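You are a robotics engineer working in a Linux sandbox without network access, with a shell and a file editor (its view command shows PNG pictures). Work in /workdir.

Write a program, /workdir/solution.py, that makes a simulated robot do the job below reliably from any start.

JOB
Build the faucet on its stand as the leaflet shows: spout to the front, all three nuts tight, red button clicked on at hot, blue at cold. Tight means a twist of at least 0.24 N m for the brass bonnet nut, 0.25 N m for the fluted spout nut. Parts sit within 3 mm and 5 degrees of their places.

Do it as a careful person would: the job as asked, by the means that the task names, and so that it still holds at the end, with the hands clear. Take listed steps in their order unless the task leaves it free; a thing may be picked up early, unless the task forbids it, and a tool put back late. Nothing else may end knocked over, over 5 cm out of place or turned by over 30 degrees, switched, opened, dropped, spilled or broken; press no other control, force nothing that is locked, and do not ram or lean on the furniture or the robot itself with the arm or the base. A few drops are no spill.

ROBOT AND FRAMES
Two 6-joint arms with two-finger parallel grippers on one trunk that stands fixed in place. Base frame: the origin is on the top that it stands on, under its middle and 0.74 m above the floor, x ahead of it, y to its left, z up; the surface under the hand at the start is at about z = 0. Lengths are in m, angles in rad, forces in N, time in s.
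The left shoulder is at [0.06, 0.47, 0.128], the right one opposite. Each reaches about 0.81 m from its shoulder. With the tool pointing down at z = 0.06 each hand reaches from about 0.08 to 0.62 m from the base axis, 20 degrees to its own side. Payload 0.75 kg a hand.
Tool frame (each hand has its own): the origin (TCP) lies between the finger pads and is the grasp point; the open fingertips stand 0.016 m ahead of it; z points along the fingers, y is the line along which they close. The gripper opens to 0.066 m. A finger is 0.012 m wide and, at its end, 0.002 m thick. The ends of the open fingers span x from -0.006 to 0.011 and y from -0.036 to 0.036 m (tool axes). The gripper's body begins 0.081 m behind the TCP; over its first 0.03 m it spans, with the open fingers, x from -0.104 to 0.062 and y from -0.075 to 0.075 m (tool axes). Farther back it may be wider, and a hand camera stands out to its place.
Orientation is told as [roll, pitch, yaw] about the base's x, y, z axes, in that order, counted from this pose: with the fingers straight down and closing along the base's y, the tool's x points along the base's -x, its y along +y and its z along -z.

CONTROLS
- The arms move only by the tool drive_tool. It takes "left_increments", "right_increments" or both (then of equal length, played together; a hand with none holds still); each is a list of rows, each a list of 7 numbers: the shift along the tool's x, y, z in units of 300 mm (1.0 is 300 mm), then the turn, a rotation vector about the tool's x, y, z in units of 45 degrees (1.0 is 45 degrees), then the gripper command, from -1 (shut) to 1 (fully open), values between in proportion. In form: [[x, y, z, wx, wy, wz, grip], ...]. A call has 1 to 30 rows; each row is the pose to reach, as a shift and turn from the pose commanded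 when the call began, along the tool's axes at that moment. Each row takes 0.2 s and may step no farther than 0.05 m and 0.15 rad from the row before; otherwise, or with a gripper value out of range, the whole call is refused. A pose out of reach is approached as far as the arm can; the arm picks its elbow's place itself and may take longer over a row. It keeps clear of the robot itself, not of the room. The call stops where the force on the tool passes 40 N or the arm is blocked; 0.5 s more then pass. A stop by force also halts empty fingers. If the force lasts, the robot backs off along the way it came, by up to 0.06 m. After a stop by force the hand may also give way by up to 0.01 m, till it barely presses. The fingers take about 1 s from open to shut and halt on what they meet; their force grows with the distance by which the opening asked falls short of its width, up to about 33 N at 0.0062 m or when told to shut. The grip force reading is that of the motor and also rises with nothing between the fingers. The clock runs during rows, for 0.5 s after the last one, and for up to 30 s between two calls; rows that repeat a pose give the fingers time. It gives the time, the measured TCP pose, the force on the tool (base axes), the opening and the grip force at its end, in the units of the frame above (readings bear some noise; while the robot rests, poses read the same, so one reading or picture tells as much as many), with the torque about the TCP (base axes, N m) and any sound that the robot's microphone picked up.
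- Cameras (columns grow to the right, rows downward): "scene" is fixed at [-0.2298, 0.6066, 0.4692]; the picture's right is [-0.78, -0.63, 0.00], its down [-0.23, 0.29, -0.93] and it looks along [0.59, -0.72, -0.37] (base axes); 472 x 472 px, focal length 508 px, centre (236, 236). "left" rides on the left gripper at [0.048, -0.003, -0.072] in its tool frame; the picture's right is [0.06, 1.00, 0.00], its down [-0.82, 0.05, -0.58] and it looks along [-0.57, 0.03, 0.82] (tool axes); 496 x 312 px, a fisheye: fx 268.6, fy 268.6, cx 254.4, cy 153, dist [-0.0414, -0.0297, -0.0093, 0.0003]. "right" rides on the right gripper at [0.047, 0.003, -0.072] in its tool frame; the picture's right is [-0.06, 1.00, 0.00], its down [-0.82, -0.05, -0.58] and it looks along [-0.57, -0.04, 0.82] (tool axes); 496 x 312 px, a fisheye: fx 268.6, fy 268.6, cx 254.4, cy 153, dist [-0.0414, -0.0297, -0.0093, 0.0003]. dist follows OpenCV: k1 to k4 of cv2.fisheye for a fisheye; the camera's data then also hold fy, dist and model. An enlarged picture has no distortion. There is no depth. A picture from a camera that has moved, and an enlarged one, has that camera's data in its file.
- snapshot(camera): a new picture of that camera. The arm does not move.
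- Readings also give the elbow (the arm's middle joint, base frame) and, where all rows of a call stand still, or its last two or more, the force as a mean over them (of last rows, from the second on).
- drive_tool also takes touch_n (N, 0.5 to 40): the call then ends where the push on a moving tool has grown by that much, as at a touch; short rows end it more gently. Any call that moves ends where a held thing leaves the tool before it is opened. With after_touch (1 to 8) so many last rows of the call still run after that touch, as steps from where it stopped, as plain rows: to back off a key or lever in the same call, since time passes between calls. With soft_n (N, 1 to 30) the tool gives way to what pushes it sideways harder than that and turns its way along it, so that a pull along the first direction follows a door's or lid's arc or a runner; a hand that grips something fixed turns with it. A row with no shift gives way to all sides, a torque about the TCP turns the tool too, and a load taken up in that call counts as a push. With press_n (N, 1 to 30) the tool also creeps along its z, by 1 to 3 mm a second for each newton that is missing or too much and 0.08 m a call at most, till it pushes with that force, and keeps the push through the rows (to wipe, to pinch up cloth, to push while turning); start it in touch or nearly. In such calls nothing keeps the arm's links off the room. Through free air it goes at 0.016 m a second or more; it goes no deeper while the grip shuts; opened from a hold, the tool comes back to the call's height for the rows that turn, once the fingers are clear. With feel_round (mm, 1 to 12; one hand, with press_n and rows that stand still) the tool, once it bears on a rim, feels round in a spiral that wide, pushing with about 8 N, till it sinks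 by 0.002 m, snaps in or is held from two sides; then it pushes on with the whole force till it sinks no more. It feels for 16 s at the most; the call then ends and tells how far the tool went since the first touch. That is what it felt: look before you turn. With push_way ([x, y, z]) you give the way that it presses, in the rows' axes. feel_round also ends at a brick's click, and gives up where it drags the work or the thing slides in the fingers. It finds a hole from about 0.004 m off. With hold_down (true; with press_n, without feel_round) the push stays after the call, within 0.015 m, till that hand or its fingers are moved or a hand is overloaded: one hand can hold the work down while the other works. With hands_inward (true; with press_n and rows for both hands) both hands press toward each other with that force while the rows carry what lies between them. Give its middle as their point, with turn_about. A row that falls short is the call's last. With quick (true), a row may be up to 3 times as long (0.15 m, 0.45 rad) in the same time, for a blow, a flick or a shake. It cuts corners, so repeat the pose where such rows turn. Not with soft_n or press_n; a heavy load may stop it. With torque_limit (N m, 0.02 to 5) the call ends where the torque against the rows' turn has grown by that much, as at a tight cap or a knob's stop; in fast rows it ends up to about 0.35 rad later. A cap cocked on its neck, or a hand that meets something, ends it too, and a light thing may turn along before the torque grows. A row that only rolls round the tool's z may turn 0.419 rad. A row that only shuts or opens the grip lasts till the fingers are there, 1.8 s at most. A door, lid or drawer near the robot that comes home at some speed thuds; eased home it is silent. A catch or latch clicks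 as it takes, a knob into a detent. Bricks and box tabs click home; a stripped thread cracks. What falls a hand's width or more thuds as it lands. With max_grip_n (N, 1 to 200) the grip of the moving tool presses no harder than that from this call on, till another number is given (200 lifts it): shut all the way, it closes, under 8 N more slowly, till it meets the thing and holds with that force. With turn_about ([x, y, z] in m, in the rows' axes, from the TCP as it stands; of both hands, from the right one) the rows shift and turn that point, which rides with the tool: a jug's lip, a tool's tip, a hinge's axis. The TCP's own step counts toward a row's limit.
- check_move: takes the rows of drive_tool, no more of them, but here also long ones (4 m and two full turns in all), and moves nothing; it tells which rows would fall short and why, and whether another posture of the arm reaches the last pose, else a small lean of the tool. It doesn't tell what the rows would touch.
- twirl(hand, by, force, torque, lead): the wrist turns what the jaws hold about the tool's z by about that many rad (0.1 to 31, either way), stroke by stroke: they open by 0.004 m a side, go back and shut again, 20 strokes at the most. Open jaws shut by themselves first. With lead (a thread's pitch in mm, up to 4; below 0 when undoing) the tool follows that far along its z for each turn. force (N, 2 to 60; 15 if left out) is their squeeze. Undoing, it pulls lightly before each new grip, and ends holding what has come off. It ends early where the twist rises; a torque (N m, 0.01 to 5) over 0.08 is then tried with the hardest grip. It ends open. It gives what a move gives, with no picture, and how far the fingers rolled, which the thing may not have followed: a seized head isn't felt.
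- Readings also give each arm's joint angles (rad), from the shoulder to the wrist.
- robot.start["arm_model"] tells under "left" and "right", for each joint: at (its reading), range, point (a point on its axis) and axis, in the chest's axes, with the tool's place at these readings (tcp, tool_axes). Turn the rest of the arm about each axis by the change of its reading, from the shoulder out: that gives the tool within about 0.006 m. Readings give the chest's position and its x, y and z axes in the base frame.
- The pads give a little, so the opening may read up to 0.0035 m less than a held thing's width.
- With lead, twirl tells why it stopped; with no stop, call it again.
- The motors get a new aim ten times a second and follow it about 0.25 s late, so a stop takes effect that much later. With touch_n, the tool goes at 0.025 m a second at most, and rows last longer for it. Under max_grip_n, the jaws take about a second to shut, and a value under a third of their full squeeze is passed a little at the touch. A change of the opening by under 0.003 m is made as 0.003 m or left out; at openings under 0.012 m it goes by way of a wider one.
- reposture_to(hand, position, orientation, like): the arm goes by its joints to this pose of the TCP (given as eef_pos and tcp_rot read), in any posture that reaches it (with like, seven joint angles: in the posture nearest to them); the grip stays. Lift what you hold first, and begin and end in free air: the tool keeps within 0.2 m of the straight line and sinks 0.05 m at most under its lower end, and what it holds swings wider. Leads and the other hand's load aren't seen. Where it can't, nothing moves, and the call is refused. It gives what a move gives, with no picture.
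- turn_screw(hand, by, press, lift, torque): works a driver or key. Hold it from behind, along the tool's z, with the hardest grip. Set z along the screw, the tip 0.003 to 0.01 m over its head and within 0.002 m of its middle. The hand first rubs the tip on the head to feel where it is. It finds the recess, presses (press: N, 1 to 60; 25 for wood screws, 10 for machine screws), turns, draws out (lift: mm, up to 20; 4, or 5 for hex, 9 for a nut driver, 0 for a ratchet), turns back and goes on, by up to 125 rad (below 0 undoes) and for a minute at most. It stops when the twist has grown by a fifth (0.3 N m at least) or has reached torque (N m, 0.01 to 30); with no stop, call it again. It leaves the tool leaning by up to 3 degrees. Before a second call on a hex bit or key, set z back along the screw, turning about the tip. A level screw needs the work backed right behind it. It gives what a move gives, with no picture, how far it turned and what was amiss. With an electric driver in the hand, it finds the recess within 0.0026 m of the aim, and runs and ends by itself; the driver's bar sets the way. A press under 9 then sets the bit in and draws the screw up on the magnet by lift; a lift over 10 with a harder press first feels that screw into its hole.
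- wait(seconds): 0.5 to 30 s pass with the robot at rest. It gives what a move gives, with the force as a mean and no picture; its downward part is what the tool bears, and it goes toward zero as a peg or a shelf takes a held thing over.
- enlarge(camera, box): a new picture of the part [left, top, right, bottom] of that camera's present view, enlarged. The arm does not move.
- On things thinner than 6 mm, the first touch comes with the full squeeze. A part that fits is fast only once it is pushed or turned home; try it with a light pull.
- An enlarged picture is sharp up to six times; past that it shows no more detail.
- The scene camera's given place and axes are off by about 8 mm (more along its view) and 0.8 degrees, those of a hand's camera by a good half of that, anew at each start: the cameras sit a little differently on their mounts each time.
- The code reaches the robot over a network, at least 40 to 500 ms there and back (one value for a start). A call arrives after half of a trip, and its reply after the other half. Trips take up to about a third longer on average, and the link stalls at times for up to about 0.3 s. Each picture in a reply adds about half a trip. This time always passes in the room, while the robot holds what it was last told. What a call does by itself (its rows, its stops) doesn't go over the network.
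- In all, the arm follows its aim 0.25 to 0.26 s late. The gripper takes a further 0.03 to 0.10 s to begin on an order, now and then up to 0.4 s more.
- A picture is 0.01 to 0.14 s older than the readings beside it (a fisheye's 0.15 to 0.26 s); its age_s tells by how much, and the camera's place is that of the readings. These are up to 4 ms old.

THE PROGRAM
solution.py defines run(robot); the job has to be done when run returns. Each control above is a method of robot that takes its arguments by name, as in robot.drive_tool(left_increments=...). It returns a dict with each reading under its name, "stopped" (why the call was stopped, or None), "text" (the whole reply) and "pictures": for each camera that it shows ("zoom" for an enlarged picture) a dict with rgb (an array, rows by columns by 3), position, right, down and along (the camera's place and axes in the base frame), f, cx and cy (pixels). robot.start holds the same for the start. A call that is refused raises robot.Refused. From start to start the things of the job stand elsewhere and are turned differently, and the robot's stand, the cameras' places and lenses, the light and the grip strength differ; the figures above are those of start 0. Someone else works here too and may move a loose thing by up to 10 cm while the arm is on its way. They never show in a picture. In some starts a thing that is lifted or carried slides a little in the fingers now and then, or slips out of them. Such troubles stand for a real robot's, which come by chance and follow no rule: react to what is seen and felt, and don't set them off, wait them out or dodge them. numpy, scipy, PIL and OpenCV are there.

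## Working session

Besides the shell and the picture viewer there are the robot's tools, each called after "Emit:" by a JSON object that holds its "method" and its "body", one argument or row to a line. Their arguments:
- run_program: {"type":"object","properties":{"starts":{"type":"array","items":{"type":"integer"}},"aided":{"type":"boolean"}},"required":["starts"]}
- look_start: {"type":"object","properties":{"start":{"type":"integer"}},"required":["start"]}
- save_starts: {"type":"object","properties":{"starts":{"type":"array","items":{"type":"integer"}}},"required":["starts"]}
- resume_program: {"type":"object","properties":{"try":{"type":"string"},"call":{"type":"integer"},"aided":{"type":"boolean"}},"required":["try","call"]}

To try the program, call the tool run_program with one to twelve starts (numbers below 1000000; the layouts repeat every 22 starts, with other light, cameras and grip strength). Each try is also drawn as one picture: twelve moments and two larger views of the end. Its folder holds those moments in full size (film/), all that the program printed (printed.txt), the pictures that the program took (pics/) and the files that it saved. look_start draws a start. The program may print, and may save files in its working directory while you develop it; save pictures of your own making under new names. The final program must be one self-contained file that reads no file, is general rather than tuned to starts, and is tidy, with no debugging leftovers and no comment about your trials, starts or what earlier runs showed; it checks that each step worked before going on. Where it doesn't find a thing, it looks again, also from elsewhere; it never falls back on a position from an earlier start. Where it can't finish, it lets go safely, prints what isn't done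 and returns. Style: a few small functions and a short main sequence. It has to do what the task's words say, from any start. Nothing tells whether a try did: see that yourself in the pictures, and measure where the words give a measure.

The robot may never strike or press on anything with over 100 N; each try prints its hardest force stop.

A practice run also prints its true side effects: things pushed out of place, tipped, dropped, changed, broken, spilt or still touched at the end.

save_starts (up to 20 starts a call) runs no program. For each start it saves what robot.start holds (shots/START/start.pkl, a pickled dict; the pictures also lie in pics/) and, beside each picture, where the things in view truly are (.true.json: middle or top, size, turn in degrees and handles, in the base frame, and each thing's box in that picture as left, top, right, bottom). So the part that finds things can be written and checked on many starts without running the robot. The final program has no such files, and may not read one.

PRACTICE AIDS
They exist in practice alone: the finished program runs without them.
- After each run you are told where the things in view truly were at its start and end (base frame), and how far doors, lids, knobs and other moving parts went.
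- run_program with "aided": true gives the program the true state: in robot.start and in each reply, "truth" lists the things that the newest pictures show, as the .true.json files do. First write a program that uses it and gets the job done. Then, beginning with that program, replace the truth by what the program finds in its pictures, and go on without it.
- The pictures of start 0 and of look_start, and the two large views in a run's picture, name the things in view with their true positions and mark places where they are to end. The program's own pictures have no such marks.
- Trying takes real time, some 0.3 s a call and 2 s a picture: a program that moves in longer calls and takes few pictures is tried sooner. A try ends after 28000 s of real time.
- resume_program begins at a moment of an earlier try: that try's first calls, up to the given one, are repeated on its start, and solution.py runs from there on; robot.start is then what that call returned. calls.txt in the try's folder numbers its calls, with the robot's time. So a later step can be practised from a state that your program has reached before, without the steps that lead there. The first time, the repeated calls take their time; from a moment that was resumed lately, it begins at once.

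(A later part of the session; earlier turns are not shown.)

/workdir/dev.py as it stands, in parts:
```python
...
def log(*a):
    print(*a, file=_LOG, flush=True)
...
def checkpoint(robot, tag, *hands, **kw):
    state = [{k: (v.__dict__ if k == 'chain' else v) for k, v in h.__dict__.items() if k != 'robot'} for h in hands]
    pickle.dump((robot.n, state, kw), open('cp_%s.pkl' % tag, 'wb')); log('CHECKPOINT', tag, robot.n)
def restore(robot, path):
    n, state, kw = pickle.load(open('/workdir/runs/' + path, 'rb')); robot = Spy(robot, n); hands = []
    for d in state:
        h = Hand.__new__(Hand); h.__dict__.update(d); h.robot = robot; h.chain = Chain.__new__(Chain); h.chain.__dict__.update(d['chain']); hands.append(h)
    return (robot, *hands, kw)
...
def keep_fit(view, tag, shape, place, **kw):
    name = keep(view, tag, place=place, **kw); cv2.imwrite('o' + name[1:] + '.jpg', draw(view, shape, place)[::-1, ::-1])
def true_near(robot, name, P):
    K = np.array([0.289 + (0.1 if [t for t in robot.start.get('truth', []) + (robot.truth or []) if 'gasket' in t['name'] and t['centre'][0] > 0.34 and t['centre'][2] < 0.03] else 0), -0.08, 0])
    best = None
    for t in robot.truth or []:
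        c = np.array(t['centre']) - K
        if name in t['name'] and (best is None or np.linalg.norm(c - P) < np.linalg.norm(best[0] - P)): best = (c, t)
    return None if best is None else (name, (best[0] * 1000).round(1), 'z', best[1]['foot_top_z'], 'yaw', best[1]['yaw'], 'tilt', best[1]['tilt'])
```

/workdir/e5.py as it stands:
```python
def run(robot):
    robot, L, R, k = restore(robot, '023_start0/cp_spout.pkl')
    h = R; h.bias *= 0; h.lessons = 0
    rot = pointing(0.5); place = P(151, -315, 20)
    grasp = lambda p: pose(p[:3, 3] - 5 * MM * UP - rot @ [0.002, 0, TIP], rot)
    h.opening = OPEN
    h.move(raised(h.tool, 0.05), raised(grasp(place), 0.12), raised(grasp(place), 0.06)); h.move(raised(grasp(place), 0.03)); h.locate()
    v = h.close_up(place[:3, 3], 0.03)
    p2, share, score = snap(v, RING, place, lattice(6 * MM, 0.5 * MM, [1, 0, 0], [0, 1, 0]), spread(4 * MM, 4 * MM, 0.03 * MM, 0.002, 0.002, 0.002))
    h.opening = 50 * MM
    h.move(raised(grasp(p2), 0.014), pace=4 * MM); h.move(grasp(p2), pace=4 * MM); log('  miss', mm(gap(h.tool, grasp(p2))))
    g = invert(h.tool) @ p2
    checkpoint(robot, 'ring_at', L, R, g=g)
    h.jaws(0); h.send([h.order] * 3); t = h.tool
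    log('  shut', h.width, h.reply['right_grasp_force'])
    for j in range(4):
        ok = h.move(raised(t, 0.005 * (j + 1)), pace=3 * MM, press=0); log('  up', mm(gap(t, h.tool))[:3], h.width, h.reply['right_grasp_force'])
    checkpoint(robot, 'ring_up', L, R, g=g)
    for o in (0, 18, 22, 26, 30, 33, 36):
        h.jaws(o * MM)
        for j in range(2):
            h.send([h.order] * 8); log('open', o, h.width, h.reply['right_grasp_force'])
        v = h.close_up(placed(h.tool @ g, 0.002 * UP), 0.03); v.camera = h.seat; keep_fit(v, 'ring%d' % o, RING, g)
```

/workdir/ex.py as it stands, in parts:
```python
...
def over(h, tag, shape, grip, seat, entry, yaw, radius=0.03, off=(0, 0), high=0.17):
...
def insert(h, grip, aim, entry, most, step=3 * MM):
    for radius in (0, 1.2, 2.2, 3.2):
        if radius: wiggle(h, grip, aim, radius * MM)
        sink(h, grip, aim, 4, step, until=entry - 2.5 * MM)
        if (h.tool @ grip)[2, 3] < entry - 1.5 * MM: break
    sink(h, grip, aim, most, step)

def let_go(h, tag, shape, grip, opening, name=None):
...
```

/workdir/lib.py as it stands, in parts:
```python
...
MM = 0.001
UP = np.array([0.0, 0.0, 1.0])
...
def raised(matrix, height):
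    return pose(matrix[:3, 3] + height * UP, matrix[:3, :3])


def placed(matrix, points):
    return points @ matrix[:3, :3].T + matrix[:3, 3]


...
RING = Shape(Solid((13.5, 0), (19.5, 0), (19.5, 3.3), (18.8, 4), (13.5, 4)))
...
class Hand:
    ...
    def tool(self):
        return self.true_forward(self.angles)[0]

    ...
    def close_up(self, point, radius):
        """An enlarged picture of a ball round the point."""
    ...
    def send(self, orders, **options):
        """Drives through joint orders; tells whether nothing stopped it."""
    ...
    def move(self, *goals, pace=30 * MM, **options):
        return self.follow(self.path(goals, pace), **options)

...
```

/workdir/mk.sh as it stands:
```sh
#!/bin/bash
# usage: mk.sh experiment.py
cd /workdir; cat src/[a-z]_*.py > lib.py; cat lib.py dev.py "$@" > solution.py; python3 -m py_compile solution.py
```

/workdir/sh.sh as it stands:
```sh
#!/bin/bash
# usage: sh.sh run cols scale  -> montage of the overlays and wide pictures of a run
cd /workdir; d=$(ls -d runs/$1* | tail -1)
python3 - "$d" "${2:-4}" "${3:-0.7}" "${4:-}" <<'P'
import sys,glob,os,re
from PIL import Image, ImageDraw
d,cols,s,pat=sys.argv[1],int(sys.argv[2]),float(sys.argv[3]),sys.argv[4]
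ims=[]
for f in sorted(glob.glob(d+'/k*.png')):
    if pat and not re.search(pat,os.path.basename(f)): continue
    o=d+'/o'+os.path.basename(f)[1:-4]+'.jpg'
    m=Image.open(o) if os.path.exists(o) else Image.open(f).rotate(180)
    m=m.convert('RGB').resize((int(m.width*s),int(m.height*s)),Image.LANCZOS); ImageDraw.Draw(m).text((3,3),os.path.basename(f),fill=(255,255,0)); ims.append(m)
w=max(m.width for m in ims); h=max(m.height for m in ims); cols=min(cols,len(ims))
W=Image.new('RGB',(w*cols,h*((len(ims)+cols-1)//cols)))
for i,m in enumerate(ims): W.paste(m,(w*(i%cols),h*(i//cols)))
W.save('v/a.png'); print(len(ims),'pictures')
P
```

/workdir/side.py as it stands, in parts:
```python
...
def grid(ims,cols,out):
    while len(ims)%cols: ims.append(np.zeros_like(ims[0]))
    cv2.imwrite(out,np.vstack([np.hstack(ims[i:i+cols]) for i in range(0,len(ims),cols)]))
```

```bash
cd /workdir; cat e6.py; ./lg 025 | head -120; ./lg 020 | tail -50
```

```text
def run(robot):
    rng = np.random.default_rng(1); D = []
    L, R = Hand(robot, 'left'), Hand(robot, 'right')
    L.move(pose([0.22, 0.4, 0.27], pointing(-0.5)), free=False)
    R.move(pose([0.22, -0.4, 0.27], pointing(0.5)), free=False)
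    for h, sg in ((R, -1), (L, 1)):
        def go(kind, path, rest):
            a0 = h.angles; h.follow(path, rest=rest, free=False)
            D.append((h.side, kind, a0, np.array(path), h.order.copy(), h.angles.copy(), h.force.copy()))
        for i in range(14):
            for t in range(100):
                g = pose([rng.uniform(0.2, 0.52), sg * rng.uniform(0.05, 0.42), rng.uniform(0.17, 0.22)], pointing(rng.uniform(-1.5, 1.5), rng.choice([0, 0, 0.15])))
                try: p = h.path([raised(g, 0.03), g], 30 * MM); break
                except Trouble: pass
            go('far', p, 1)
            a = p[-1]; up = h.angles_for(raised(g, 0.012)) - a
            for j in range(4):
                s = np.where(abs(up) > 0.006, np.sign(up), rng.choice([-1, 1], 6)); off = s * np.maximum(abs(up), 0.02)
                n = [1, 3][j % 2]
                go('near%d' % n, [a + off] * 2 + [a + off * (1 - (k + 1) / n) for k in range(n)], 1)
            for j in range(3):
                go('down', [h.angles_for(raised(g, -0.004 * (j + 1)))], 1)
        h.move(pose([0.22, sg * 0.4, 0.27], pointing(-sg * 0.5)), free=False)
    pickle.dump(D, open('lag.pkl', 'wb'))
/workdir/runs/025_start0
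ring at [150.79 -314.79 20.03] share 0.29 score 0.37
 grasp miss [1.14 -2.31 0.69 -0.24 -0.47 -0.16]
 shut: width 0.0382 grip 12.3 moved [0.58 -1.03 -0.36 -0.13 -0.35 -0.01]
 grip [2.11 -1.42 13.94]
 #507 drive_tool: stopped in row 6 (right hand): the held thing left the tool; the commanded pose is now the measured one
 held [3.63 0.01 3.3 -0.09 1.35 0. ] share 0.07 score 0.05 width 0.0345
 over [-2.53 2.49 -2. 0.18 0.79 0.54]
CHECKPOINT ring_over 512
 F 0 part [1.89 -1.73 131.76] tilt [-0.36 0.22] F [0.1 1.5 4.1] w 0.0345 
 F 0 part [2.08 -1.53 129.85] tilt [-0.36 0.22] F [0.6 1.6 4.9] w 0.0345 
 F 0 part [2.29 -1.01 127.83] tilt [-0.4 0.11] F [-0.3 3.3 4.6] w 0.0345 
 F 0 part [2.07 -1.55 125.25] tilt [-0.37 0.22] F [1.5 1.4 4.1] w 0.0345 
 F 0 part [2.58 -0.53 123.63] tilt [-0.41 0.12] F [0.9 1.6 4.1] w 0.0345 
 F 0 part [1.86 -1.37 120.74] tilt [-0.37 0.23] F [0.8 2.4 4.6] w 0.0345 
 F 0 part [1.94 -1.68 118.14] tilt [-0.38 0.23] F [2. 2.4 5.4] w 0.0345 
 F 0 part [2.25 -0.96 116.22] tilt [-0.42 0.13] F [2. 2.7 5.2] w 0.0345 
 F 0 part [2.26 -0.96 114.51] tilt [-0.42 0.12] F [2.5 1.1 4.7] w 0.0345 
 F 0 part [2.05 -1.27 112.51] tilt [-0.42 0.12] F [1. 1.8 4. ] w 0.0345 
 F 0 part [1.65 -1.39 110.1 ] tilt [-0.42 0.13] F [1. 1.7 4.2] w 0.0345 
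 F 0 part [2.05 -0.99 108.2 ] tilt [-0.43 0.13] F [2.1 1.2 4.9] w 0.0345 
 F 0 part [2.15 -0.99 106.39] tilt [-0.45 0.08] F [2.5 2.1 8.2] w 0.0345 
 F 0 part [2.36 -0.66 105.97] tilt [-0.48 -0.03] F [2.3 3. 7.5] w 0.0345 
 F 4 part [3.65 -0.68 104.82] tilt [-0.79 -0.06] F [3.4 3.9 13.6] w 0.0347 
 F 8 part [3.81 -0.68 104.58] tilt [-0.72 -0.39] F [3. 3.6 19.3] w 0.0347 
ring set [0.95 1.6 99.49] share 0.20 ('ring', array([-1., 1., 58.]), 'z', [0.056, 0.06], 'yaw', -39.0, 'tilt', 0)
CHECKPOINT ring2 534
cap at [109.9 -180.36 12. ] share 0.25 score 0.30
 grasp miss [1.36 -0.62 0.33 -0.2 -0.3 0.01]
 shut: width 0.037 grip 33.2 moved [0.1 -0.11 -0.42 0.05 -0.12 -0.01]
 grip [-0.5 -1.37 20.24]
 held [-4.67 -0.02 4.01 -0.37 -1.16 -0. ] share 0.52 score 0.22 width 0.037
 over [-1.26 1.27 -0.85 0.03 0.49 0.08]
CHECKPOINT cap_over 547
 F 0 part [1.42 -1.3 131.05] tilt [-0.46 0.09] F [-0.5 0.6 2.8] w 0.037 
 F 0 part [1.63 -0.9 128.23] tilt [-0.49 0.04] F [0.5 1.1 3.1] w 0.037 
 F 0 part [1.21 -1.32 125.83] tilt [-0.46 0.09] F [1.3 2.3 3.3] w 0.037 
 F 0 part [1.4 -1.33 122.73] tilt [-0.46 0.1 ] F [1.2 1.7 3.9] w 0.037 
 F 0 part [1.51 -1.33 120.11] tilt [-0.5 0.05] F [1.5 1.6 3.2] w 0.037 
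 F 0 part [1.62 -0.53 118.71] tilt [-0.5 0.06] F [3.3 3.8 11.3] w 0.037 
 F 4 part [1.63 -0.56 118.42] tilt [-0.31 -0.08] F [1. -0.2 13.2] w 0.037 
 wiggle 1.2 part [1.13 -0.58 118.64] tilt [-0.07 -0.03] F [7.4 12.9 5.1] w 0.037 
 F 0 part [1.24 -0.65 118.49] tilt [-0.38 -0.16] F [0.9 1.2 7.7] w 0.037 
 F 4 part [1.24 -0.65 118.49] tilt [-0.38 -0.16] F [-1.9 -3.9 10.1] w 0.037 
 wiggle 2.2 part [0.61 -0.77 118.63] tilt [-0.07 -0.03] F [5.8 13.5 4.2] w 0.037 
 F 0 part [0.74 -0.63 118.4 ] tilt [-0.17 -0.17] F [-0.3 -1. 6.3] w 0.037 
 F 4 part [0.74 -0.63 118.4 ] tilt [-0.17 -0.17] F [0.9 3.6 15.4] w 0.037 
 wiggle 3.2 part [0.58 -0.29 118.53] tilt [-0. 0.06] F [6.5 14.1 6.1] w 0.037 
 F 0 part [0.65 -0.21 118.38] tilt [-0.23 -0.26] F [0.8 0.1 9. ] w 0.037 
 F 4 part [0.75 -0.01 118.28] tilt [-0.23 -0.26] F [2.5 5.6 15.9] w 0.037 
 F 0 part [0.75 -0.01 118.28] tilt [-0.23 -0.26] F [-0.2 -0.7 7.3] w 0.037 
 F 4 part [0.85 -0.01 118.28] tilt [-0.23 -0.26] F [2. 5.2 17.1] w 0.037 
CHECKPOINT cap_on 565
 spin -30 [0.77 -0.57 138.32] F [-1.3 -2.3 3.2] Mz 0.01 behind 2 q6 -0.95 w 0.037 
 spin -60 [0.25 -0.72 138.19] F [-2.7 -3.7 2.6] Mz 0.05 behind 3 q6 -0.43 w 0.037 
 spin -90 [-1.84 -1.26 138.3 ] F [-6.2 -7.9 0.5] Mz 0.06 behind 3 q6 0.09 w 0.037 
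 spin -120 [-0.07 -0.07 136.72] F [-2. -3.7 0.5] Mz 0.02 behind -4 q6 0.62 w 0.037 
 spin -150 [-1.44 -0.65 133.87] F [1. 6. -4.5] Mz 0.05 behind 2 q6 1.14 w 0.037 
 spin -180 [-2.02 0.56 132.35] F [8. 16.9 2.4] Mz 0.11 behind 2 q6 1.66 w 0.037 
 spin -211 [-1.87 1.48 132.21] F [5.2 12.7 -0.5] Mz 0.06 behind -2 q6 2.19 w 0.037 
 spin -241 [-1.03 2.22 132.38] F [2.4 6.1 -6.9] Mz 0.05 behind 3 q6 2.71 w 0.037 
 regrip at [0.51 -0.28 134.31] -> [0.82 1.21 0.15 0.44 -0.28 0.4 ] w 0.037 q6 -1.49
CHECKPOINT cap_s1 579
 spin -30 [1.48 0.17 134.27] F [-3.9 -8.6 -0.3] Mz 0.07 behind 2 q6 -0.96 w 0.037 
 spin -60 [1.11 -0.69 134.03] F [-8.5 -12. 0.1] Mz 0.09 behind 4 q6 -0.44 w 0.037 
 spin -90 [0.43 -1.22 133.81] F [-6.3 -10.8 -0.2] Mz 0.09 behind 3 q6 0.09 w 0.037 
 spin -120 [-0.44 -1.11 133.68] F [-1.9 -1.2 3.2] Mz 0.11 behind 4 q6 0.60 w 0.037 
 spin -150 [-1.23 -0.32 133.67] F [5. 12.6 0.5] Mz 0.09 behind 5 q6 1.12 w 0.037 
 spin -180 [-1.65 0.31 133.54] F [6. 15.5 0.2] Mz 0.09 behind 1 q6 1.65 w 0.037 
 spin -211 [-1.68 0.95 133.49] F [6.1 12.9 -0.8] Mz 0.09 behind 3 q6 2.17 w 0.037 
 spin -241 [-1.21 1.67 133.43] F [8. 15.6 -0.4] Mz 0.07 behind 8 q6 2.69 w 0.037 
 regrip at [0.5 -0.33 134.01] -> [0.71 1.19 -0.04 0.37 -0.17 -0.06] w 0.037 q6 -1.50
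CHECKPOINT cap_s2 593
 spin -30 [1.46 0.01 133.8 ] F [-4.1 -8.1 0.5] Mz 0.02 behind -1 q6 -0.97 w 0.037 
 spin -60 [1.01 -0.66 133.73] F [-6.7 -7.9 0. ] Mz 0.09 behind 1 q6 -0.45 w 0.037 
 spin -90 [0.13 -1.21 133.49] F [-7.2 -9.2 0.6] Mz 0.09 behind 1 q6 0.08 w 0.037 
 spin -120 [-0.63 -1.02 133.48] F [-7.2 -10.4 0.2] Mz 0.14 behind 5 q6 0.59 w 0.037 
 spin -150 [-1.04 -0.83 133.55] F [4.6 10.6 -0.2] Mz 0.04 behind 3 q6 1.11 w 0.037 
 spin -180 [-1.45 0.05 133.28] F [8. 15.5 0.7] Mz 0.06 behind 5 q6 1.63 w 0.037 
 spin -211 [-1.39 0.89 133.06] F [7.9 13.6 -0.4] Mz 0.04 behind 7 q6 2.15 w 0.037 
 spin -241 [-1.21 1.45 132.89] F [4. 7.7 -2.6] Mz 0.04 behind 3 q6 2.68 w 0.037 
 regrip at [0.58 -0.51 133.32] -> [0.83 1.08 0.14 0.31 -0.47 0.29] w 0.037 q6 -1.50
CHECKPOINT cap_s3 607
 spin -30 [1.48 -0.36 133.27] F [-5.2 -9.2 0.4] Mz 0.04 behind 10 q6 -0.98 w 0.037 
 spin -60 [1.03 -1.07 133.21] F [-3.5 -10.3 0.6] Mz 0.06 behind 4 q6 -0.45 w 0.037 
 spin -90 [0.35 -1.52 132.72] F [-7.3 -10.6 0.4] Mz 0.15 behind 4 q6 0.07 w 0.037 
 spin -120 [-0.52 -1.43 132.56] F [-2.8 -2.8 3.6] Mz 0.12 behind 2 q6 0.59 w 0.037 
 spin -150 [-1.43 -0.95 132.88] F [3.7 8.6 0.1] Mz 0.08 behind 3 q6 1.11 w 0.037 
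 spin -180 [-1.85 0.05 132.42] F [6.3 12.1 -0.1] Mz 0.08 behind 1 q6 1.63 w 0.037 
 spin -211 [-1.8 0.88 132.3 ] F [4.2 10.8 -0.5] Mz 0.06 behind 6 q6 2.15 w 0.037 
 spin -241 [-1.24 1.47 132.16] F [7.1 15.5 0.4] Mz 0.09 behind 5 q6 2.68 w 0.037 
 regrip at [0.1 -0.49 132.12] -> [0.72 1.39 0.36 0.34 -0.22 0. ] w 0.037 q6 -1.51
CHECKPOINT cap_s4 621
 spin -30 [1.09 0.15 132.3 ] F [-3.7 -8.7 0.5] Mz 0.05 behind 4 q6 -0.99 w 0.037 
 spin -60 [1.05 -0.44 132.24] F [-3. -6. 2.2] Mz 0.05 behind 6 q6 -0.46 w 0.037 
 spin -90 [0.49 -0.93 131.99] F [-5.5 -9. -0.3] Mz 0.09 behind 8 q6 0.06 w 0.037 
 spin -120 [-0.01 -0.93 131.77] F [-5.8 -9.8 0.4] Mz 0.09 behind 1 q6 0.59 w 0.037 
 spin -150 [-0.92 -0.97 131.65] F [7.8 16.6 2.4] Mz 0.05 behind 7 q6 1.10 w 0.037 
 spin -180 [-1.16 -0.38 131.51] F [4.3 9. -0.2] Mz 0.04 behind 6 q6 1.62 w 0.037 
 spin -211 [-1.51 0.17 131.47] F [7.6 14.1 2.5] Mz 0.08 behind 4 q6 2.15 w 0.0373 
 spin -241 [-1.34 0.94 131.21] F [9.8 16.9 0.9] Mz 0.05 behind 1 q6 2.68 w 0.037 
CHECKPOINT cap_t 629
cap set [-1.35 1.89 109.1 ] share 0.50 ('fluted', array([-2., -1., 122.]), 'z', [0.108, 0.136], 'yaw', -111.0, 'tilt', 0)
('swing', array([-78., 0., 92.]), 'z', [0.05, 0.135], 'yaw', -90.0, 'tilt', 4)
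CHECKPOINT cap 635
0.03 1 mean [2.17 8.45 -0.42 -5.64 2.76 0.35] sd [1.1 2.08 3.41 1.64 3.66 1.63] xyz [0.05 -0.19 -3.65] [0.3 0.3 0.15]
0.03 3 mean [3.77 11.25 -4.22 -6.52 4.68 2.54] sd [0.86 1.97 3.25 1.06 3.21 1.82] xyz [-0.14 0.58 -3.78] [0.34 0.35 0.34]
bias [-1.72 -2.21 -6.84 2.05 3.79 -2.73] play [1. 14.53 6.84 5.45 3.45 3.14] [1. 1. -1. 1. 1. 1.]
 F 0 part [1.43 -0.91 116.36] tilt [-0.01 0.09] F [1.1 3.8 5.2] w 0.0115 
 F 0 part [1.83 -1. 113.03] tilt [-0.14 0.07] F [1. 2.1 4.4] w 0.0115 
 F 0 part [1.8 -0.89 108.45] tilt [-0.11 0.18] F [0.8 2.7 5.5] w 0.0115 
 F 0 part [1.9 -0.8 103.85] tilt [-0.12 0.19] F [1. 1.9 4.7] w 0.0115 
 F 0 part [2.03 -0.24 99.62] tilt [-0.16 0.08] F [0.9 1.6 5.1] w 0.0115 
 F 0 part [1.61 -1.19 95.42] tilt [-0.14 0.14] F [0.6 3.1 8.3] w 0.0115 
 F 0 part [1.71 -1.18 95.4 ] tilt [-0.27 0.12] F [3. 3.2 16.2] w 0.0115 
 F 0 part [1.73 -1.11 95.38] tilt [-0.31 0.02] F [2.5 2.6 16.4] w 0.0115 
 F 4 part [1.76 -1.09 95.34] tilt [-0.36 -0.15] F [0.7 0.8 19. ] w 0.0115 
 F 8 part [1.76 -1.09 95.24] tilt [-0.36 -0.15] F [0.1 1.2 20.7] w 0.0115 
 F 12 part [1.76 -1.09 95.24] tilt [-0.36 -0.15] F [1. 0.8 25.8] w 0.0115 
CHECKPOINT div_in 363
div set [-0.76 -2.52 103.01] share 0.27 ('diverter', array([0., 0., 110.]), 'z', [0.092, 0.128], 'yaw', -66.0, 'tilt', 0)
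CHECKPOINT div 369
ring at [150.79 -245.06 20.6 ] share 0.38 score 0.38
 grasp miss [-0.54 0.18 -0.53 0.03 -0.05 -0.22]
 shut: width 0.0377 grip 33.1 moved [-0.1 0.29 -0.61 0.03 -0.05 -0. ]
 grip [2.44 0.13 14.92]
 held [0.14 -0.23 2.7 -0.03 2.06 0. ] share 0.06 score 0.02 width 0.0173
 held [2.35 0.86 -0.64 0.06 4. -0. ] share 0.14 score 0.02 width 0.0173
 approach 2 [0.17 -0.12 1.67 -0.07 -0.15 -0.3 ]
CHECKPOINT ring_over 384
 aim z 129.2 part [0.25 0.5 130.75] tilt [-0.07 -0.36] F [3. 6.5 15.9] w 0.0173 
 aim z 125.2 part [0.39 0.89 130.25] tilt [-0.28 -0.77] F [4.3 4.7 18.3] w 0.0173 
 aim z 121.2 part [0.99 1.18 129.82] tilt [-0.66 -1.19] F [3.5 6.7 20.4] w 0.0173 
 aim z 121.0 part [1.81 1.41 129.59] tilt [-0.76 -1.34] F [4. 4.7 18.4] w 0.0173 
 F 0 part [2.14 0.44 129. ] tilt [-0.93 -1.1 ] F [0.1 1. 2.8] w 0.02 
 wiggle 1.2 part [0.02 -2.27 120.71] tilt [-0.01 0.84] F [6.1 10.7 1.8] w 0.0373
 wiggle 1.2 part [-0.2 -2.28 120.71] tilt [-0.01 0.84] F [5.1 5.3 0.1] w 0.0373
 wiggle 1.2 part [0.49 -1.33 120.2 ] tilt [0.07 0.69] F [-6.6 -12.5 -1.6] w 0.0373
 wiggle 1.2 part [0.56 -1.29 120.14] tilt [0.14 0.91] F [-1.5 -4.5 1.9] w 0.0373
 F 0 part [1.12 -0.89 112.29] tilt [-0.18 0.35] F [2.3 3.9 4.6] w 0.0373 
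 F 0 part [1.05 -0.97 106.43] tilt [-0.32 0.16] F [1.5 2.1 5.1] w 0.0373 
 F 0 part [1.16 -1.36 100.28] tilt [-0.44 0.02] F [2.1 4.5 5.2] w 0.0373 
 F 0 part [0.92 -1.54 94.03] tilt [-0.3 0.28] F [0.6 1.7 4.2] w 0.0373 
 F 0 part [1.12 -1.15 88.32] tilt [-0.32 0.23] F [0.7 2.4 5.2] w 0.0373 
 F 0 part [1.31 -1.49 82.42] tilt [-0.31 0.29] F [1.9 1.5 4.3] w 0.0373 
 F 0 part [1.02 -1.58 77.38] tilt [-0.38 0.13] F [2.9 2.4 4.7] w 0.0373 
 F 0 part [1.04 -1.5 72.18] tilt [-0.38 0.13] F [1.2 2.2 4.1] w 0.0373 
 F 0 part [1.2 -1.44 66.1 ] tilt [-0.3 0.23] F [1.5 1.7 3.4] w 0.0373 
 F 0 part [0.82 -1.54 61.37] tilt [-0.34 0.13] F [1.6 4.2 7. ] w 0.0373 
 F 0 part [1.14 -0.99 60.33] tilt [-0.42 -0.09] F [0.8 2.3 12.7] w 0.0373 
 F 0 part [1.15 -0.88 60.22] tilt [-0.44 -0.14] F [0.7 2.6 14.9] w 0.0373 
 F 4 part [1.48 -0.02 58.86] tilt [-0.53 -0.41] F [2.3 3.9 17.5] w 0.037 
 F 8 part [1.49 0.43 57.82] tilt [-0.61 -0.61] F [3.9 7.1 21.9] w 0.037 
ring set [0.41 0.82 56.04] share 0.27 ('ring', array([-1., 1., 58.]), 'z', [0.056, 0.06], 'yaw', -39.0, 'tilt', 0)
CHECKPOINT ring 413
```

```bash
cd /workdir; sed -i 's/p\[:3, 3\] - 5 \* MM \* UP/p[:3, 3] - 1.5 * MM * UP/; s/for o in (0, 18, 22, 26, 30, 33, 36)/for o in (0, 18, 22, 26, 29, 32, 35)/' e5.py; sed -i "s/    checkpoint(robot, 'ring_up', L, R, g=g)/    h.move(raised(t, 0.03), pace=3 * MM); checkpoint(robot, 'ring_up', L, R, g=g)/" e5.py; ./mk.sh ex.py e5.py
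```

```text
(no output)
```

Emit:
{"method": "resume_program", "body": {
  "try": "023_start0",
  "call": 499,
  "aided": true
}}

```text
start 0: the program ran to its end; ended at 741 s after 41 calls; force stops 0; side effects: none; picture: runs/028_start0/film.png
truly, at the start (base frame, m): chrome deck plate middle [0.409, -0.08, 0.019], turned -90.0 degrees; valve cartridge middle [0.246, 0.115, 0.047], turned -90.0 degrees; fiber gasket middle [0.246, 0.172, 0.022], turned -90.0 degrees; chrome dome middle [0.316, 0.128, 0.031], turned -90.0 degrees; cross handle middle [0.329, 0.218, 0.022], turned -90.0 degrees; spout seal ring middle [0.44, -0.325, 0.022], turned -90.0 degrees; valve cartridge middle [0.246, -0.275, 0.047], turned -90.0 degrees; fiber gasket middle [0.246, -0.332, 0.022], turned -90.0 degrees; chrome dome middle [0.316, -0.288, 0.031], turned -90.0 degrees; cross handle middle [0.329, -0.378, 0.022], turned -90.0 degrees; spout seal ring middle [0.44, -0.395, 0.022], turned -90.0 degrees; swing spout middle [0.439, 0.169, 0.045], turned -180.0 degrees; spray diverter middle [0.384, -0.33, 0.03], turned -90.0 degrees; brass bonnet nut middle [0.252, 0.246, 0.023], turned -22.0 degrees; red index button middle [0.382, 0.185, 0.019], turned -90.0 degrees; brass bonnet nut middle [0.252, -0.395, 0.023], turned -90.0 degrees
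truly, at the end (base frame, m): chrome deck plate middle [0.286, -0.079, 0.049], turned -90.0 degrees; valve cartridge middle [0.245, 0.115, 0.047], turned -90.0 degrees; fiber gasket middle [0.246, 0.172, 0.022], turned -90.0 degrees; chrome dome middle [0.315, 0.128, 0.031], turned -90.0 degrees; cross handle middle [0.329, 0.218, 0.022], turned -90.0 degrees; spout seal ring middle [0.288, -0.079, 0.058], turned -39.0 degrees; valve cartridge middle [0.287, -0.181, 0.087], turned -46.0 degrees; chrome dome middle [0.314, -0.288, 0.031], turned -90.0 degrees; cross handle middle [0.327, -0.378, 0.022], turned -90.0 degrees; spout seal ring middle [0.438, -0.394, 0.022], turned -78.0 degrees; swing spout middle [0.211, -0.079, 0.092], turned -90.0 degrees; spray diverter middle [0.287, -0.08, 0.11], turned -62.0 degrees; brass bonnet nut middle [0.252, 0.246, 0.023], turned -22.0 degrees; red index button middle [0.382, 0.185, 0.019], turned -90.0 degrees; brass bonnet nut middle [0.287, -0.181, 0.074], turned 8.0 degrees; blue index button middle [0.381, 0.12, 0.019], turned -90.0 degrees
```

```bash
cd /workdir; ./lg 028; ./sh.sh 028 4 0.6
```

```text
/workdir/runs/028_start0
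 miss [0.27 -0.91 -0.24 -0.03 -0. 0.15]
CHECKPOINT ring_at 505
 shut 0.0377 33.1
 up [0.19 0.44 4.19] 0.0377 33.2
 up [0.48 -1.5 8.48] 0.0223 33.4
 up [0.27 -1.49 9.41] 0.0223 33.1
 up [0.15 0.37 19.81] 0.017 32.8
CHECKPOINT ring_up 512
open 0 0.017 33.2
open 0 0.017 32.9
open 18 0.0182 0.0
open 18 0.0182 0.0
open 22 0.0221 0.0
open 22 0.0221 0.1
open 26 0.026 0.2
open 26 0.026 0.1
open 29 0.0292 0.1
open 29 0.0292 0.1
open 32 0.0322 0.0
open 32 0.0322 0.1
open 35 0.0352 0.0
open 35 0.0352 0.1
7 pictures
```

View /workdir/v/a.png

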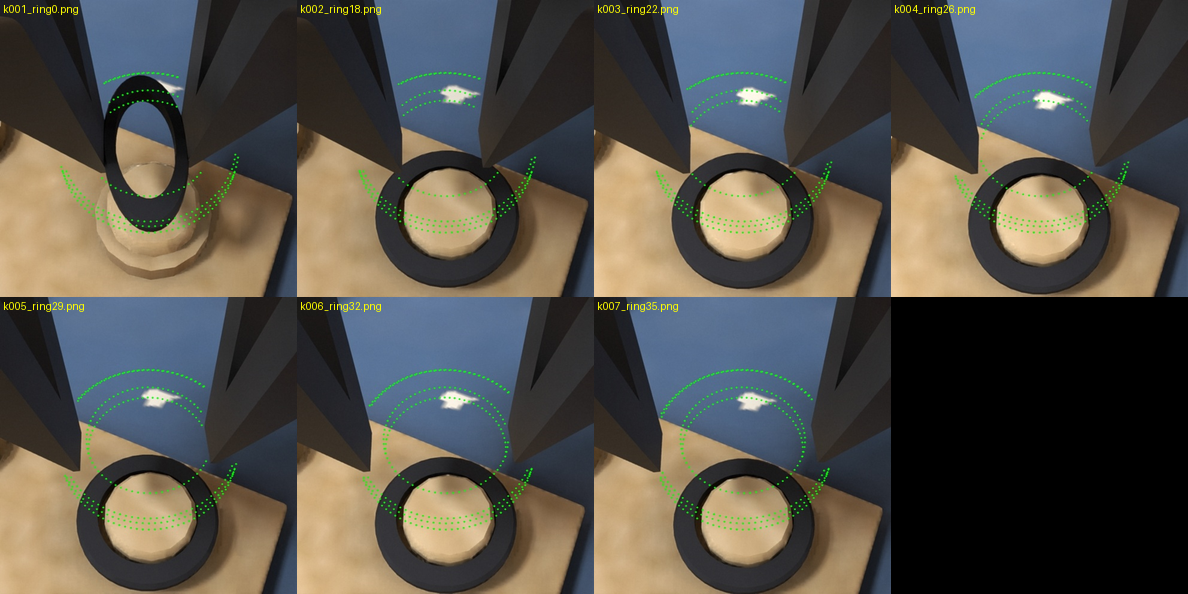

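```bash
cd /workdir; cat > e5.py <<'E'

def run(robot):
    robot, L, R, k = restore(robot, '028_start0/cp_ring_up.pkl')
    h = R; g = k['g']; g[1, 3] = 0
    h.move(raised(h.tool, 0.03))
    aim = over(h, 'ring', RING, g, (-0.001, 0.0005), 0.128, 1.57, high=0.18)
    v = h.close_up(placed(h.tool @ g, 0.002 * UP), 0.03); v.camera = h.seat; keep_fit(v, 'ring_over', RING, g)
    checkpoint(robot, 'ring_over', L, R, g=g, aim=aim)
    insert(h, g, aim, 0.126, 4)
    if (h.tool @ g)[2, 3] > 0.112: insert(h, g, aim, 0.117, 4)
    v = h.close_up(placed(h.tool @ g, 0.002 * UP), 0.03); v.camera = h.seat; keep_fit(v, 'ring_down', RING, g)
    let_go(h, 'ring', RING, g, 48 * MM)
    log(true_near(robot, 'swing', np.zeros(3)))
    checkpoint(robot, 'ring2', L, R)
E
./mk.sh ex.py e5.py
```

```text
(no output)
```

Emit:
{"method": "resume_program", "body": {
  "try": "028_start0",
  "call": 512,
  "aided": true
}}

```text
start 0: the program ran to its end; ended at 758 s after 38 calls; force stops 0; side effects: none; picture: runs/029_start0/film.png
truly, at the start (base frame, m): chrome deck plate middle [0.409, -0.08, 0.019], turned -90.0 degrees; valve cartridge middle [0.246, 0.115, 0.047], turned -90.0 degrees; fiber gasket middle [0.246, 0.172, 0.022], turned -90.0 degrees; chrome dome middle [0.316, 0.128, 0.031], turned -90.0 degrees; cross handle middle [0.329, 0.218, 0.022], turned -90.0 degrees; spout seal ring middle [0.44, -0.325, 0.022], turned -90.0 degrees; valve cartridge middle [0.246, -0.275, 0.047], turned -90.0 degrees; fiber gasket middle [0.246, -0.332, 0.022], turned -90.0 degrees; chrome dome middle [0.316, -0.288, 0.031], turned -90.0 degrees; cross handle middle [0.329, -0.378, 0.022], turned -90.0 degrees; spout seal ring middle [0.44, -0.395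, 0.022], turned -90.0 degrees; swing spout middle [0.439, 0.169, 0.045], turned -180.0 degrees; spray diverter middle [0.384, -0.33, 0.03], turned -90.0 degrees; brass bonnet nut middle [0.252, 0.246, 0.023], turned -22.0 degrees; red index button middle [0.382, 0.185, 0.019], turned -90.0 degrees; brass bonnet nut middle [0.252, -0.395, 0.023], turned -90.0 degrees
truly, at the end (base frame, m): chrome deck plate middle [0.286, -0.079, 0.049], turned -90.0 degrees; valve cartridge middle [0.245, 0.115, 0.047], turned -90.0 degrees; fiber gasket middle [0.246, 0.172, 0.022], turned -90.0 degrees; chrome dome middle [0.315, 0.128, 0.031], turned -90.0 degrees; cross handle middle [0.329, 0.218, 0.022], turned -90.0 degrees; spout seal ring middle [0.288, -0.079, 0.058], turned -40.0 degrees; valve cartridge middle [0.287, -0.181, 0.087], turned -46.0 degrees; chrome dome middle [0.314, -0.288, 0.031], turned -90.0 degrees; cross handle middle [0.327, -0.378, 0.022], turned -90.0 degrees; spout seal ring middle [0.436, -0.389, 0.024], turned -84.0 degrees; swing spout middle [0.211, -0.079, 0.092], turned -90.0 degrees; spray diverter middle [0.288, -0.079, 0.11], turned -60.0 degrees; brass bonnet nut middle [0.252, 0.246, 0.023], turned -22.0 degrees; red index button middle [0.382, 0.185, 0.019], turned -90.0 degrees; brass bonnet nut middle [0.287, -0.181, 0.074], turned 8.0 degrees; blue index button middle [0.381, 0.12, 0.019], turned -90.0 degrees
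```

```bash
cd /workdir; ./lg 029; ./sh.sh 029 3 0.7
```

```text
/workdir/runs/029_start0
 #513 drive_tool: stopped in row 4 (right hand): the held thing left the tool; the commanded pose is now the measured one
 over [-0.6 -0.64 0.86 0.22 -0.01 -0.04]
CHECKPOINT ring_over 517
 F 0 part [-0.27 1.25 130.08] tilt [-0.15 -0.07] F [3.8 6.9 15.6] w 0.0 
 F 4 part [-0.36 1.01 130.03] tilt [-0.25 -0.3 ] F [0.4 2.3 15.2] w 0.0 
 wiggle 1.2 part [-1.49 0.03 130.11] tilt [0.13 0.06] F [5.5 10.7 6.2] w 0.0 
 F 0 part [-1.03 0.38 130.15] tilt [-0.09 -0.18] F [0. -1.2 10.3] w 0.0 
 F 4 part [-1.03 0.38 130.05] tilt [-0.09 -0.18] F [-1.1 -3.5 14.1] w 0.0 
 wiggle 2.2 part [-1.27 0.31 130.3 ] tilt [0.01 0.12] F [6.5 12.8 6.7] w 0.0 
 F 0 part [-1.01 0.89 130.12] tilt [-0.2 -0.23] F [-1.3 -2.6 6.6] w 0.0 
 F 4 part [-1.01 0.98 130.02] tilt [-0.2 -0.23] F [2.1 2.6 17.8] w 0.0 
 wiggle 3.2 part [-1.36 0.83 130.21] tilt [0.25 0.07] F [5.7 12.7 7.4] w 0.0 
 F 0 part [-1.21 0.82 130.12] tilt [0.03 -0.28] F [0.5 1.8 13.1] w 0.0 
 F 4 part [-1.15 0.9 130.1 ] tilt [-0.2 -0.28] F [-0.6 -0.1 14.5] w 0.0 
 F 0 part [-1.15 0.9 130.1 ] tilt [-0.2 -0.28] F [1.1 1.2 10.1] w 0.0 
 F 4 part [-1.15 0.9 130.1 ] tilt [-0.2 -0.28] F [3.2 4.7 18.1] w 0.0 
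 F 0 part [-1.15 0.9 130.1 ] tilt [-0.2 -0.28] F [1.2 2.4 11.3] w 0.0 
 F 4 part [-1.15 0.92 130.09] tilt [-0.2 -0.34] F [2.4 4.9 18.1] w 0.0 
 wiggle 1.2 part [-1.42 0.73 130.26] tilt [0.02 0.01] F [5.7 11.2 5. ] w 0.0 
 F 0 part [-1.19 0.8 130.09] tilt [-0.14 -0.28] F [-0.2 0.8 7.4] w 0.0 
 F 4 part [-1.09 0.9 130.09] tilt [-0.14 -0.28] F [2.7 4.9 18. ] w 0.0 
 wiggle 2.2 part [-1.31 0.54 130.08] tilt [0.24 0.08] F [6.1 11.9 7.1] w 0.0 
 F 0 part [-0.72 1.03 129.98] tilt [-0.08 -0.34] F [2.8 6.2 13.8] w 0.0 
 F 4 part [-0.71 1.06 129.85] tilt [-0.13 -0.45] F [0.2 3.1 17.6] w 0.0 
 wiggle 3.2 part [-1.11 0.48 130.14] tilt [-0.17 0.18] F [5.7 12.7 6.9] w 0.0 
 F 0 part [-0.76 1.01 129.93] tilt [-0.37 -0.34] F [3.3 7.5 14.9] w 0.0 
 F 4 part [-0.91 1.03 129.83] tilt [-0.26 -0.39] F [1.3 3.6 15.4] w 0.0 
 F 0 part [-1.21 0.93 129.83] tilt [-0.26 -0.39] F [1.2 0.1 11.4] w 0.0 
 F 4 part [-1.11 1.03 129.73] tilt [-0.26 -0.39] F [3.1 5.9 18.2] w 0.0 
ring set [-1.09 1.86 123.87] share 0.16 ('ring', array([-1., 1., 58.]), 'z', [0.056, 0.061], 'yaw', -40.0, 'tilt', 1)
('swing', array([-78., 1., 92.]), 'z', [0.05, 0.135], 'yaw', -90.0, 'tilt', 4)
CHECKPOINT ring2 550
3 pictures
```

View /workdir/v/a.png

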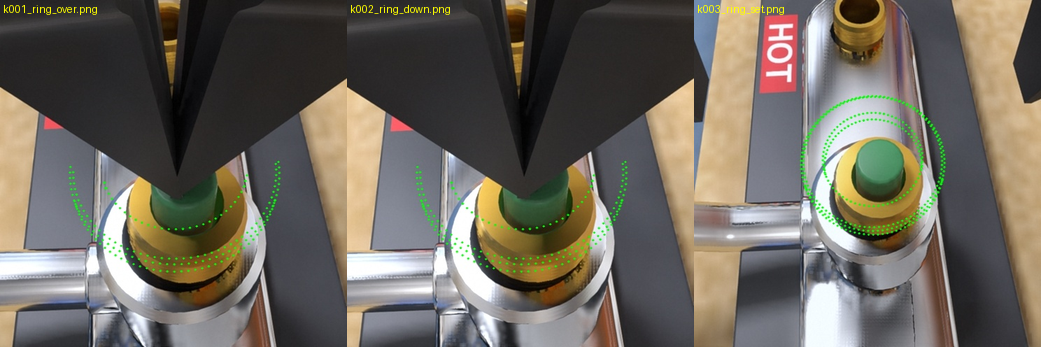

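```bash
cd /workdir; ./lg 027 | head -12; ./lg 026 | head -70 | cut -c1-110; ls runs/020_start0 | grep ring; python3 - <<'E'
from side import *
import glob
fs=sorted(glob.glob('runs/020_start0/k*ring*png'))[:4]+['runs/028_start0/k001_ring0.png']+sorted(glob.glob('runs/027_start0/k*ring*png'))[:1]
ims=[cv2.resize(cv2.imread(f)[::-1,::-1],(420,420)) for f in fs]
grid(ims,3,'v/a.png'); print(fs)
E
```

```text
/workdir/runs/027_start0
 miss [-0.41 -0.62 0.28 -0.04 0.12 -0.12]
CHECKPOINT ring_at 505
 shut 0.0377 33.1
 up [-0.01 0.45 4.4 ] 0.0377 32.3
 up [0.47 -1.31 7.1 ] 0.0315 33.1
 up [-0.34 -1.67 8.04] 0.0315 32.9
 up [-0.75 -1.83 11.59] 0.0228 32.9
CHECKPOINT ring_up 511
open 0 0.0225 33.1
open 0 0.0223 32.5
open 18 0.0223 19.8
/workdir/runs/026_start0
TRIAL 0 3 [150.78 -314.71 20.02] 0.300561797752809 ('ring', array([149., -315., 22.]), 'z', [0.02, 0.024], 'ya
 miss [0.82 -0.29 -0.24 -0.09 -0.38 -0.13]
 shut 0.0386 3.5
 up [0.09 -0.37 4.7 ] 0.0386 3.6
 up [-0.11 0.08 9.86] 0.0357 6.7
 up [0.36 -0.52 15.06] 0.0363 19.9
 #510 drive_tool: stopped in row 2 (right hand): the held thing left the tool; the commanded pose is now the m
 guess [1.91 -1.76 3.37 -0.37 -0.61 -0.15] F [0.3 1. -0.4]
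 up [0.68 -0.27 16.84] 0.0214 0.0
('ring', array([148., -315., 22.]), 'z', [0.02, 0.024], 'yaw', -84.0, 'tilt', 0)
TRIAL 0 5 [149.43 -314.26 20.05] 0.24507042253521127 ('ring', array([148., -315., 22.]), 'z', [0.02, 0.024], '
 miss [0.44 0.23 0.41 -0.08 0.09 0.05]
 shut 0.0384 4.4
 up [0.89 0.03 7.97] 0.037 9.3
 up [-0.11 -0.2 11.85] 0.0375 7.9
 #522 drive_tool: stopped in row 4 (right hand): the held thing left the tool; the commanded pose is now the m
 guess [1.9 -0.52 5.81 -0.25 -0.84 0.04] F [1. -0.9 0.3]
 up [0.65 -1.64 17.4 ] 0.0239 0.1
('ring', array([141., -311., 24.]), 'z', [0.008, 0.041], 'yaw', -66.0, 'tilt', 33)
TRIAL 38 200 [146.26 -310.14 20. ] 0.14124293785310735 ('ring', array([139., -311., 24.]), 'z', [0.008, 0.04],
 miss [0.51 -0.11 0.3 0.05 -0.06 -0.14]
 shut 0.0384 2.0
 up [0.3 0.07 5.18] 0.038 0.0
 up [0.6 0.11 10.07] 0.038 0.1
 up [0.99 0.14 15.53] 0.038 0.0
 up [0.19 0.29 19.64] 0.038 0.0
('ring', array([143., -314., 24.]), 'z', [0.008, 0.04], 'yaw', -54.0, 'tilt', 32)
 back [1.21 0.81 3.43] 0.0384
TRIAL 0 2 [150.06 -312.17 19.99] 0.15211267605633802 ('ring', array([143., -313., 24.]), 'z', [0.009, 0.04], '
 miss [-0.53 -0.74 0.51 -0.05 -0.04 0.15]
 shut 0.0386 4.7
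 up [-0.31 -0.14 2.07] 0.0386 4.1
 up [-0.52 -0.24 7.93] 0.038 1.4
 up [0.68 -0.63 17.06] 0.023 0.2
 up [1.17 -0.36 20.98] 0.0071 3.9
('ring', array([142., -301., 26.]), 'z', [0.011, 0.04], 'yaw', -61.0, 'tilt', 32)
 #553 drive_tool: stopped in row 8 (right hand): the force on the tool passed its limit at 41 N (the readings 
 guess [0.71 -1.01 0.35 -0.46 -0.22 -0.1 ] F [0. 0.2 4.4]
 back [3.37 1.97 15.28] 0.0074
TRIAL 37 200 [151.23 -314.92 19.99] 0.10704225352112676 ('ring', array([145., -298., 23.]), 'z', [0.01, 0.036]
 miss [-0.65 0.28 -0.33 -0.05 0.06 0.14]
 shut 0.0368 0.1
 up [1.19 0.15 4.93] 0.0368 0.0
 up [0.78 0.24 9.25] 0.0368 0.1
 up [0.16 0.32 14.96] 0.0368 0.0
 up [0.75 -0.76 20.34] 0.0368 0.0
('ring', array([142., -300., 23.]), 'z', [0.01, 0.036], 'yaw', -77.0, 'tilt', 30)
 back [0.29 0.09 1.86] 0.0368
TRIAL 0 8 [151.41 -315.95 20. ] 0.11797752808988764 ('ring', array([136., -293., 22.]), 'z', [0.01, 0.035], 'y
 miss [0. -0.02 0.33 0.03 -0.03 0.04]
 shut 0.0315 8.8
 up [-0.21 -0.07 1.64] 0.0317 9.4
 up [-0.62 -0.34 3.18] 0.0317 9.9
 #579 drive_tool: stopped in row 6 (right hand): the held thing left the tool; the commanded pose is now the m
 guess [1.63 -0.69 3.44 -0.39 -0.66 -0.15] F [-1.5 0.3 -0.8]
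 up [0.27 0.53 15.93] 0.0143 0.1
('ring', array([142., -299., 26.]), 'z', [0.018, 0.035], 'yaw', -90.0, 'tilt', 15)
TRIAL 0 3 [150.72 -314.74 20. ] 0.11797752808988764 ('ring', array([143., -301., 24.]), 'z', [0.009, 0.038], '
 miss [-0.64 -0.54 -5.21 -0.18 0.05 -0.27]
 shut 0.0409 1.9
 up [1.97 -2.63 3.27] 0.0255 1.9
 up [0.78 1.52 9.83] 0.009 0.1
 up [0.38 0.97 12.27] 0.0069 17.1
 up [0.27 0.52 17.16] 0.0069 17.3
('ring', array([142., -298., 31.]), 'z', [0.017, 0.044], 'yaw', -94.0, 'tilt', 29)
 back [1.03 -0.14 8.28] 0.0067
TRIAL 0 3 [150.99 -315.03 20. ] 0.10393258426966293 ('ring', array([143., -298., 23.]), 'z', [0.009, 0.037], '
 miss [0.3 -1.35 0.58 -0.32 -0.05 -0.12]
 shut 0.0317 4.9
cp_ring.pkl
cp_ring_over.pkl
k002_ring_pre.pkl
k002_ring_pre.png
k003_ring_held.pkl
k003_ring_held.png
k004_ring_held.pkl
k004_ring_held.png
k005_ring_set.pkl
k005_ring_set.png
o002_ring_pre.jpg
o003_ring_held.jpg
o004_ring_held.jpg
o005_ring_set.jpg
['runs/020_start0/k002_ring_pre.png', 'runs/020_start0/k003_ring_held.png', 'runs/020_start0/k004_ring_held.png', 'runs/020_start0/k005_ring_set.png', 'runs/028_start0/k001_ring0.png', 'runs/027_start0/k001_ring0.png']
```

View /workdir/v/a.png

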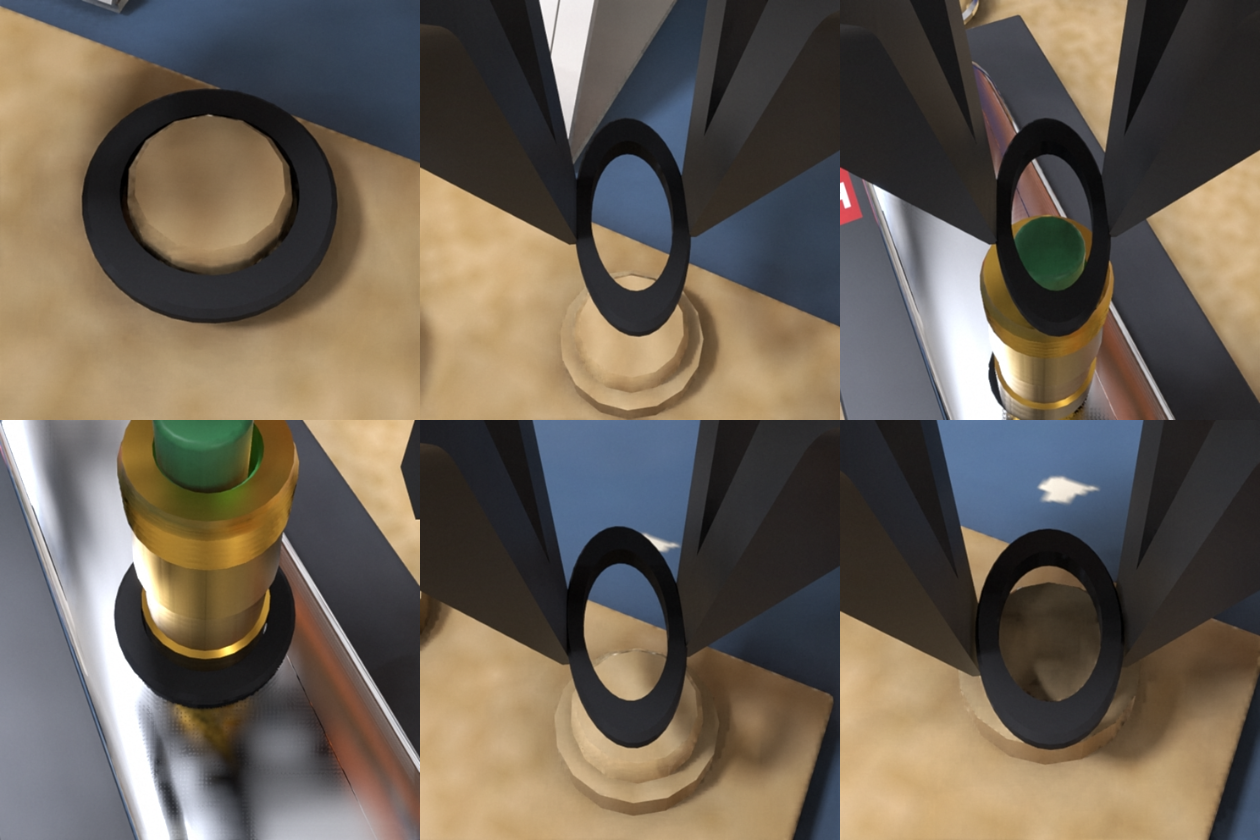

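```bash
cd /workdir; cat > e5.py <<'E'

def run(robot):
    robot, L, R, k = restore(robot, '028_start0/cp_ring_up.pkl')
    h = R; g = k['g']; g[1, 3] = 0
    def see(tag):
        v = h.close_up(placed(h.tool @ g, 0.002 * UP), 0.03); v.camera = h.seat; keep_fit(v, tag, RING, g); log(tag, h.width, h.tool[:3, 3] * 1000)
    h.send([h.order] * 10); see('rest')
    for j in range(6):
        ok = h.move(raised(h.tool, 0.006), pace=3 * MM); see('up%d' % j)
        if not ok: return
    for j in range(4):
        ok = h.move(raised(h.tool, 0.06 * (-1) ** j)); see('fast%d' % j)
        if not ok: return
E
./mk.sh ex.py e5.py
```

```text
(no output)
```

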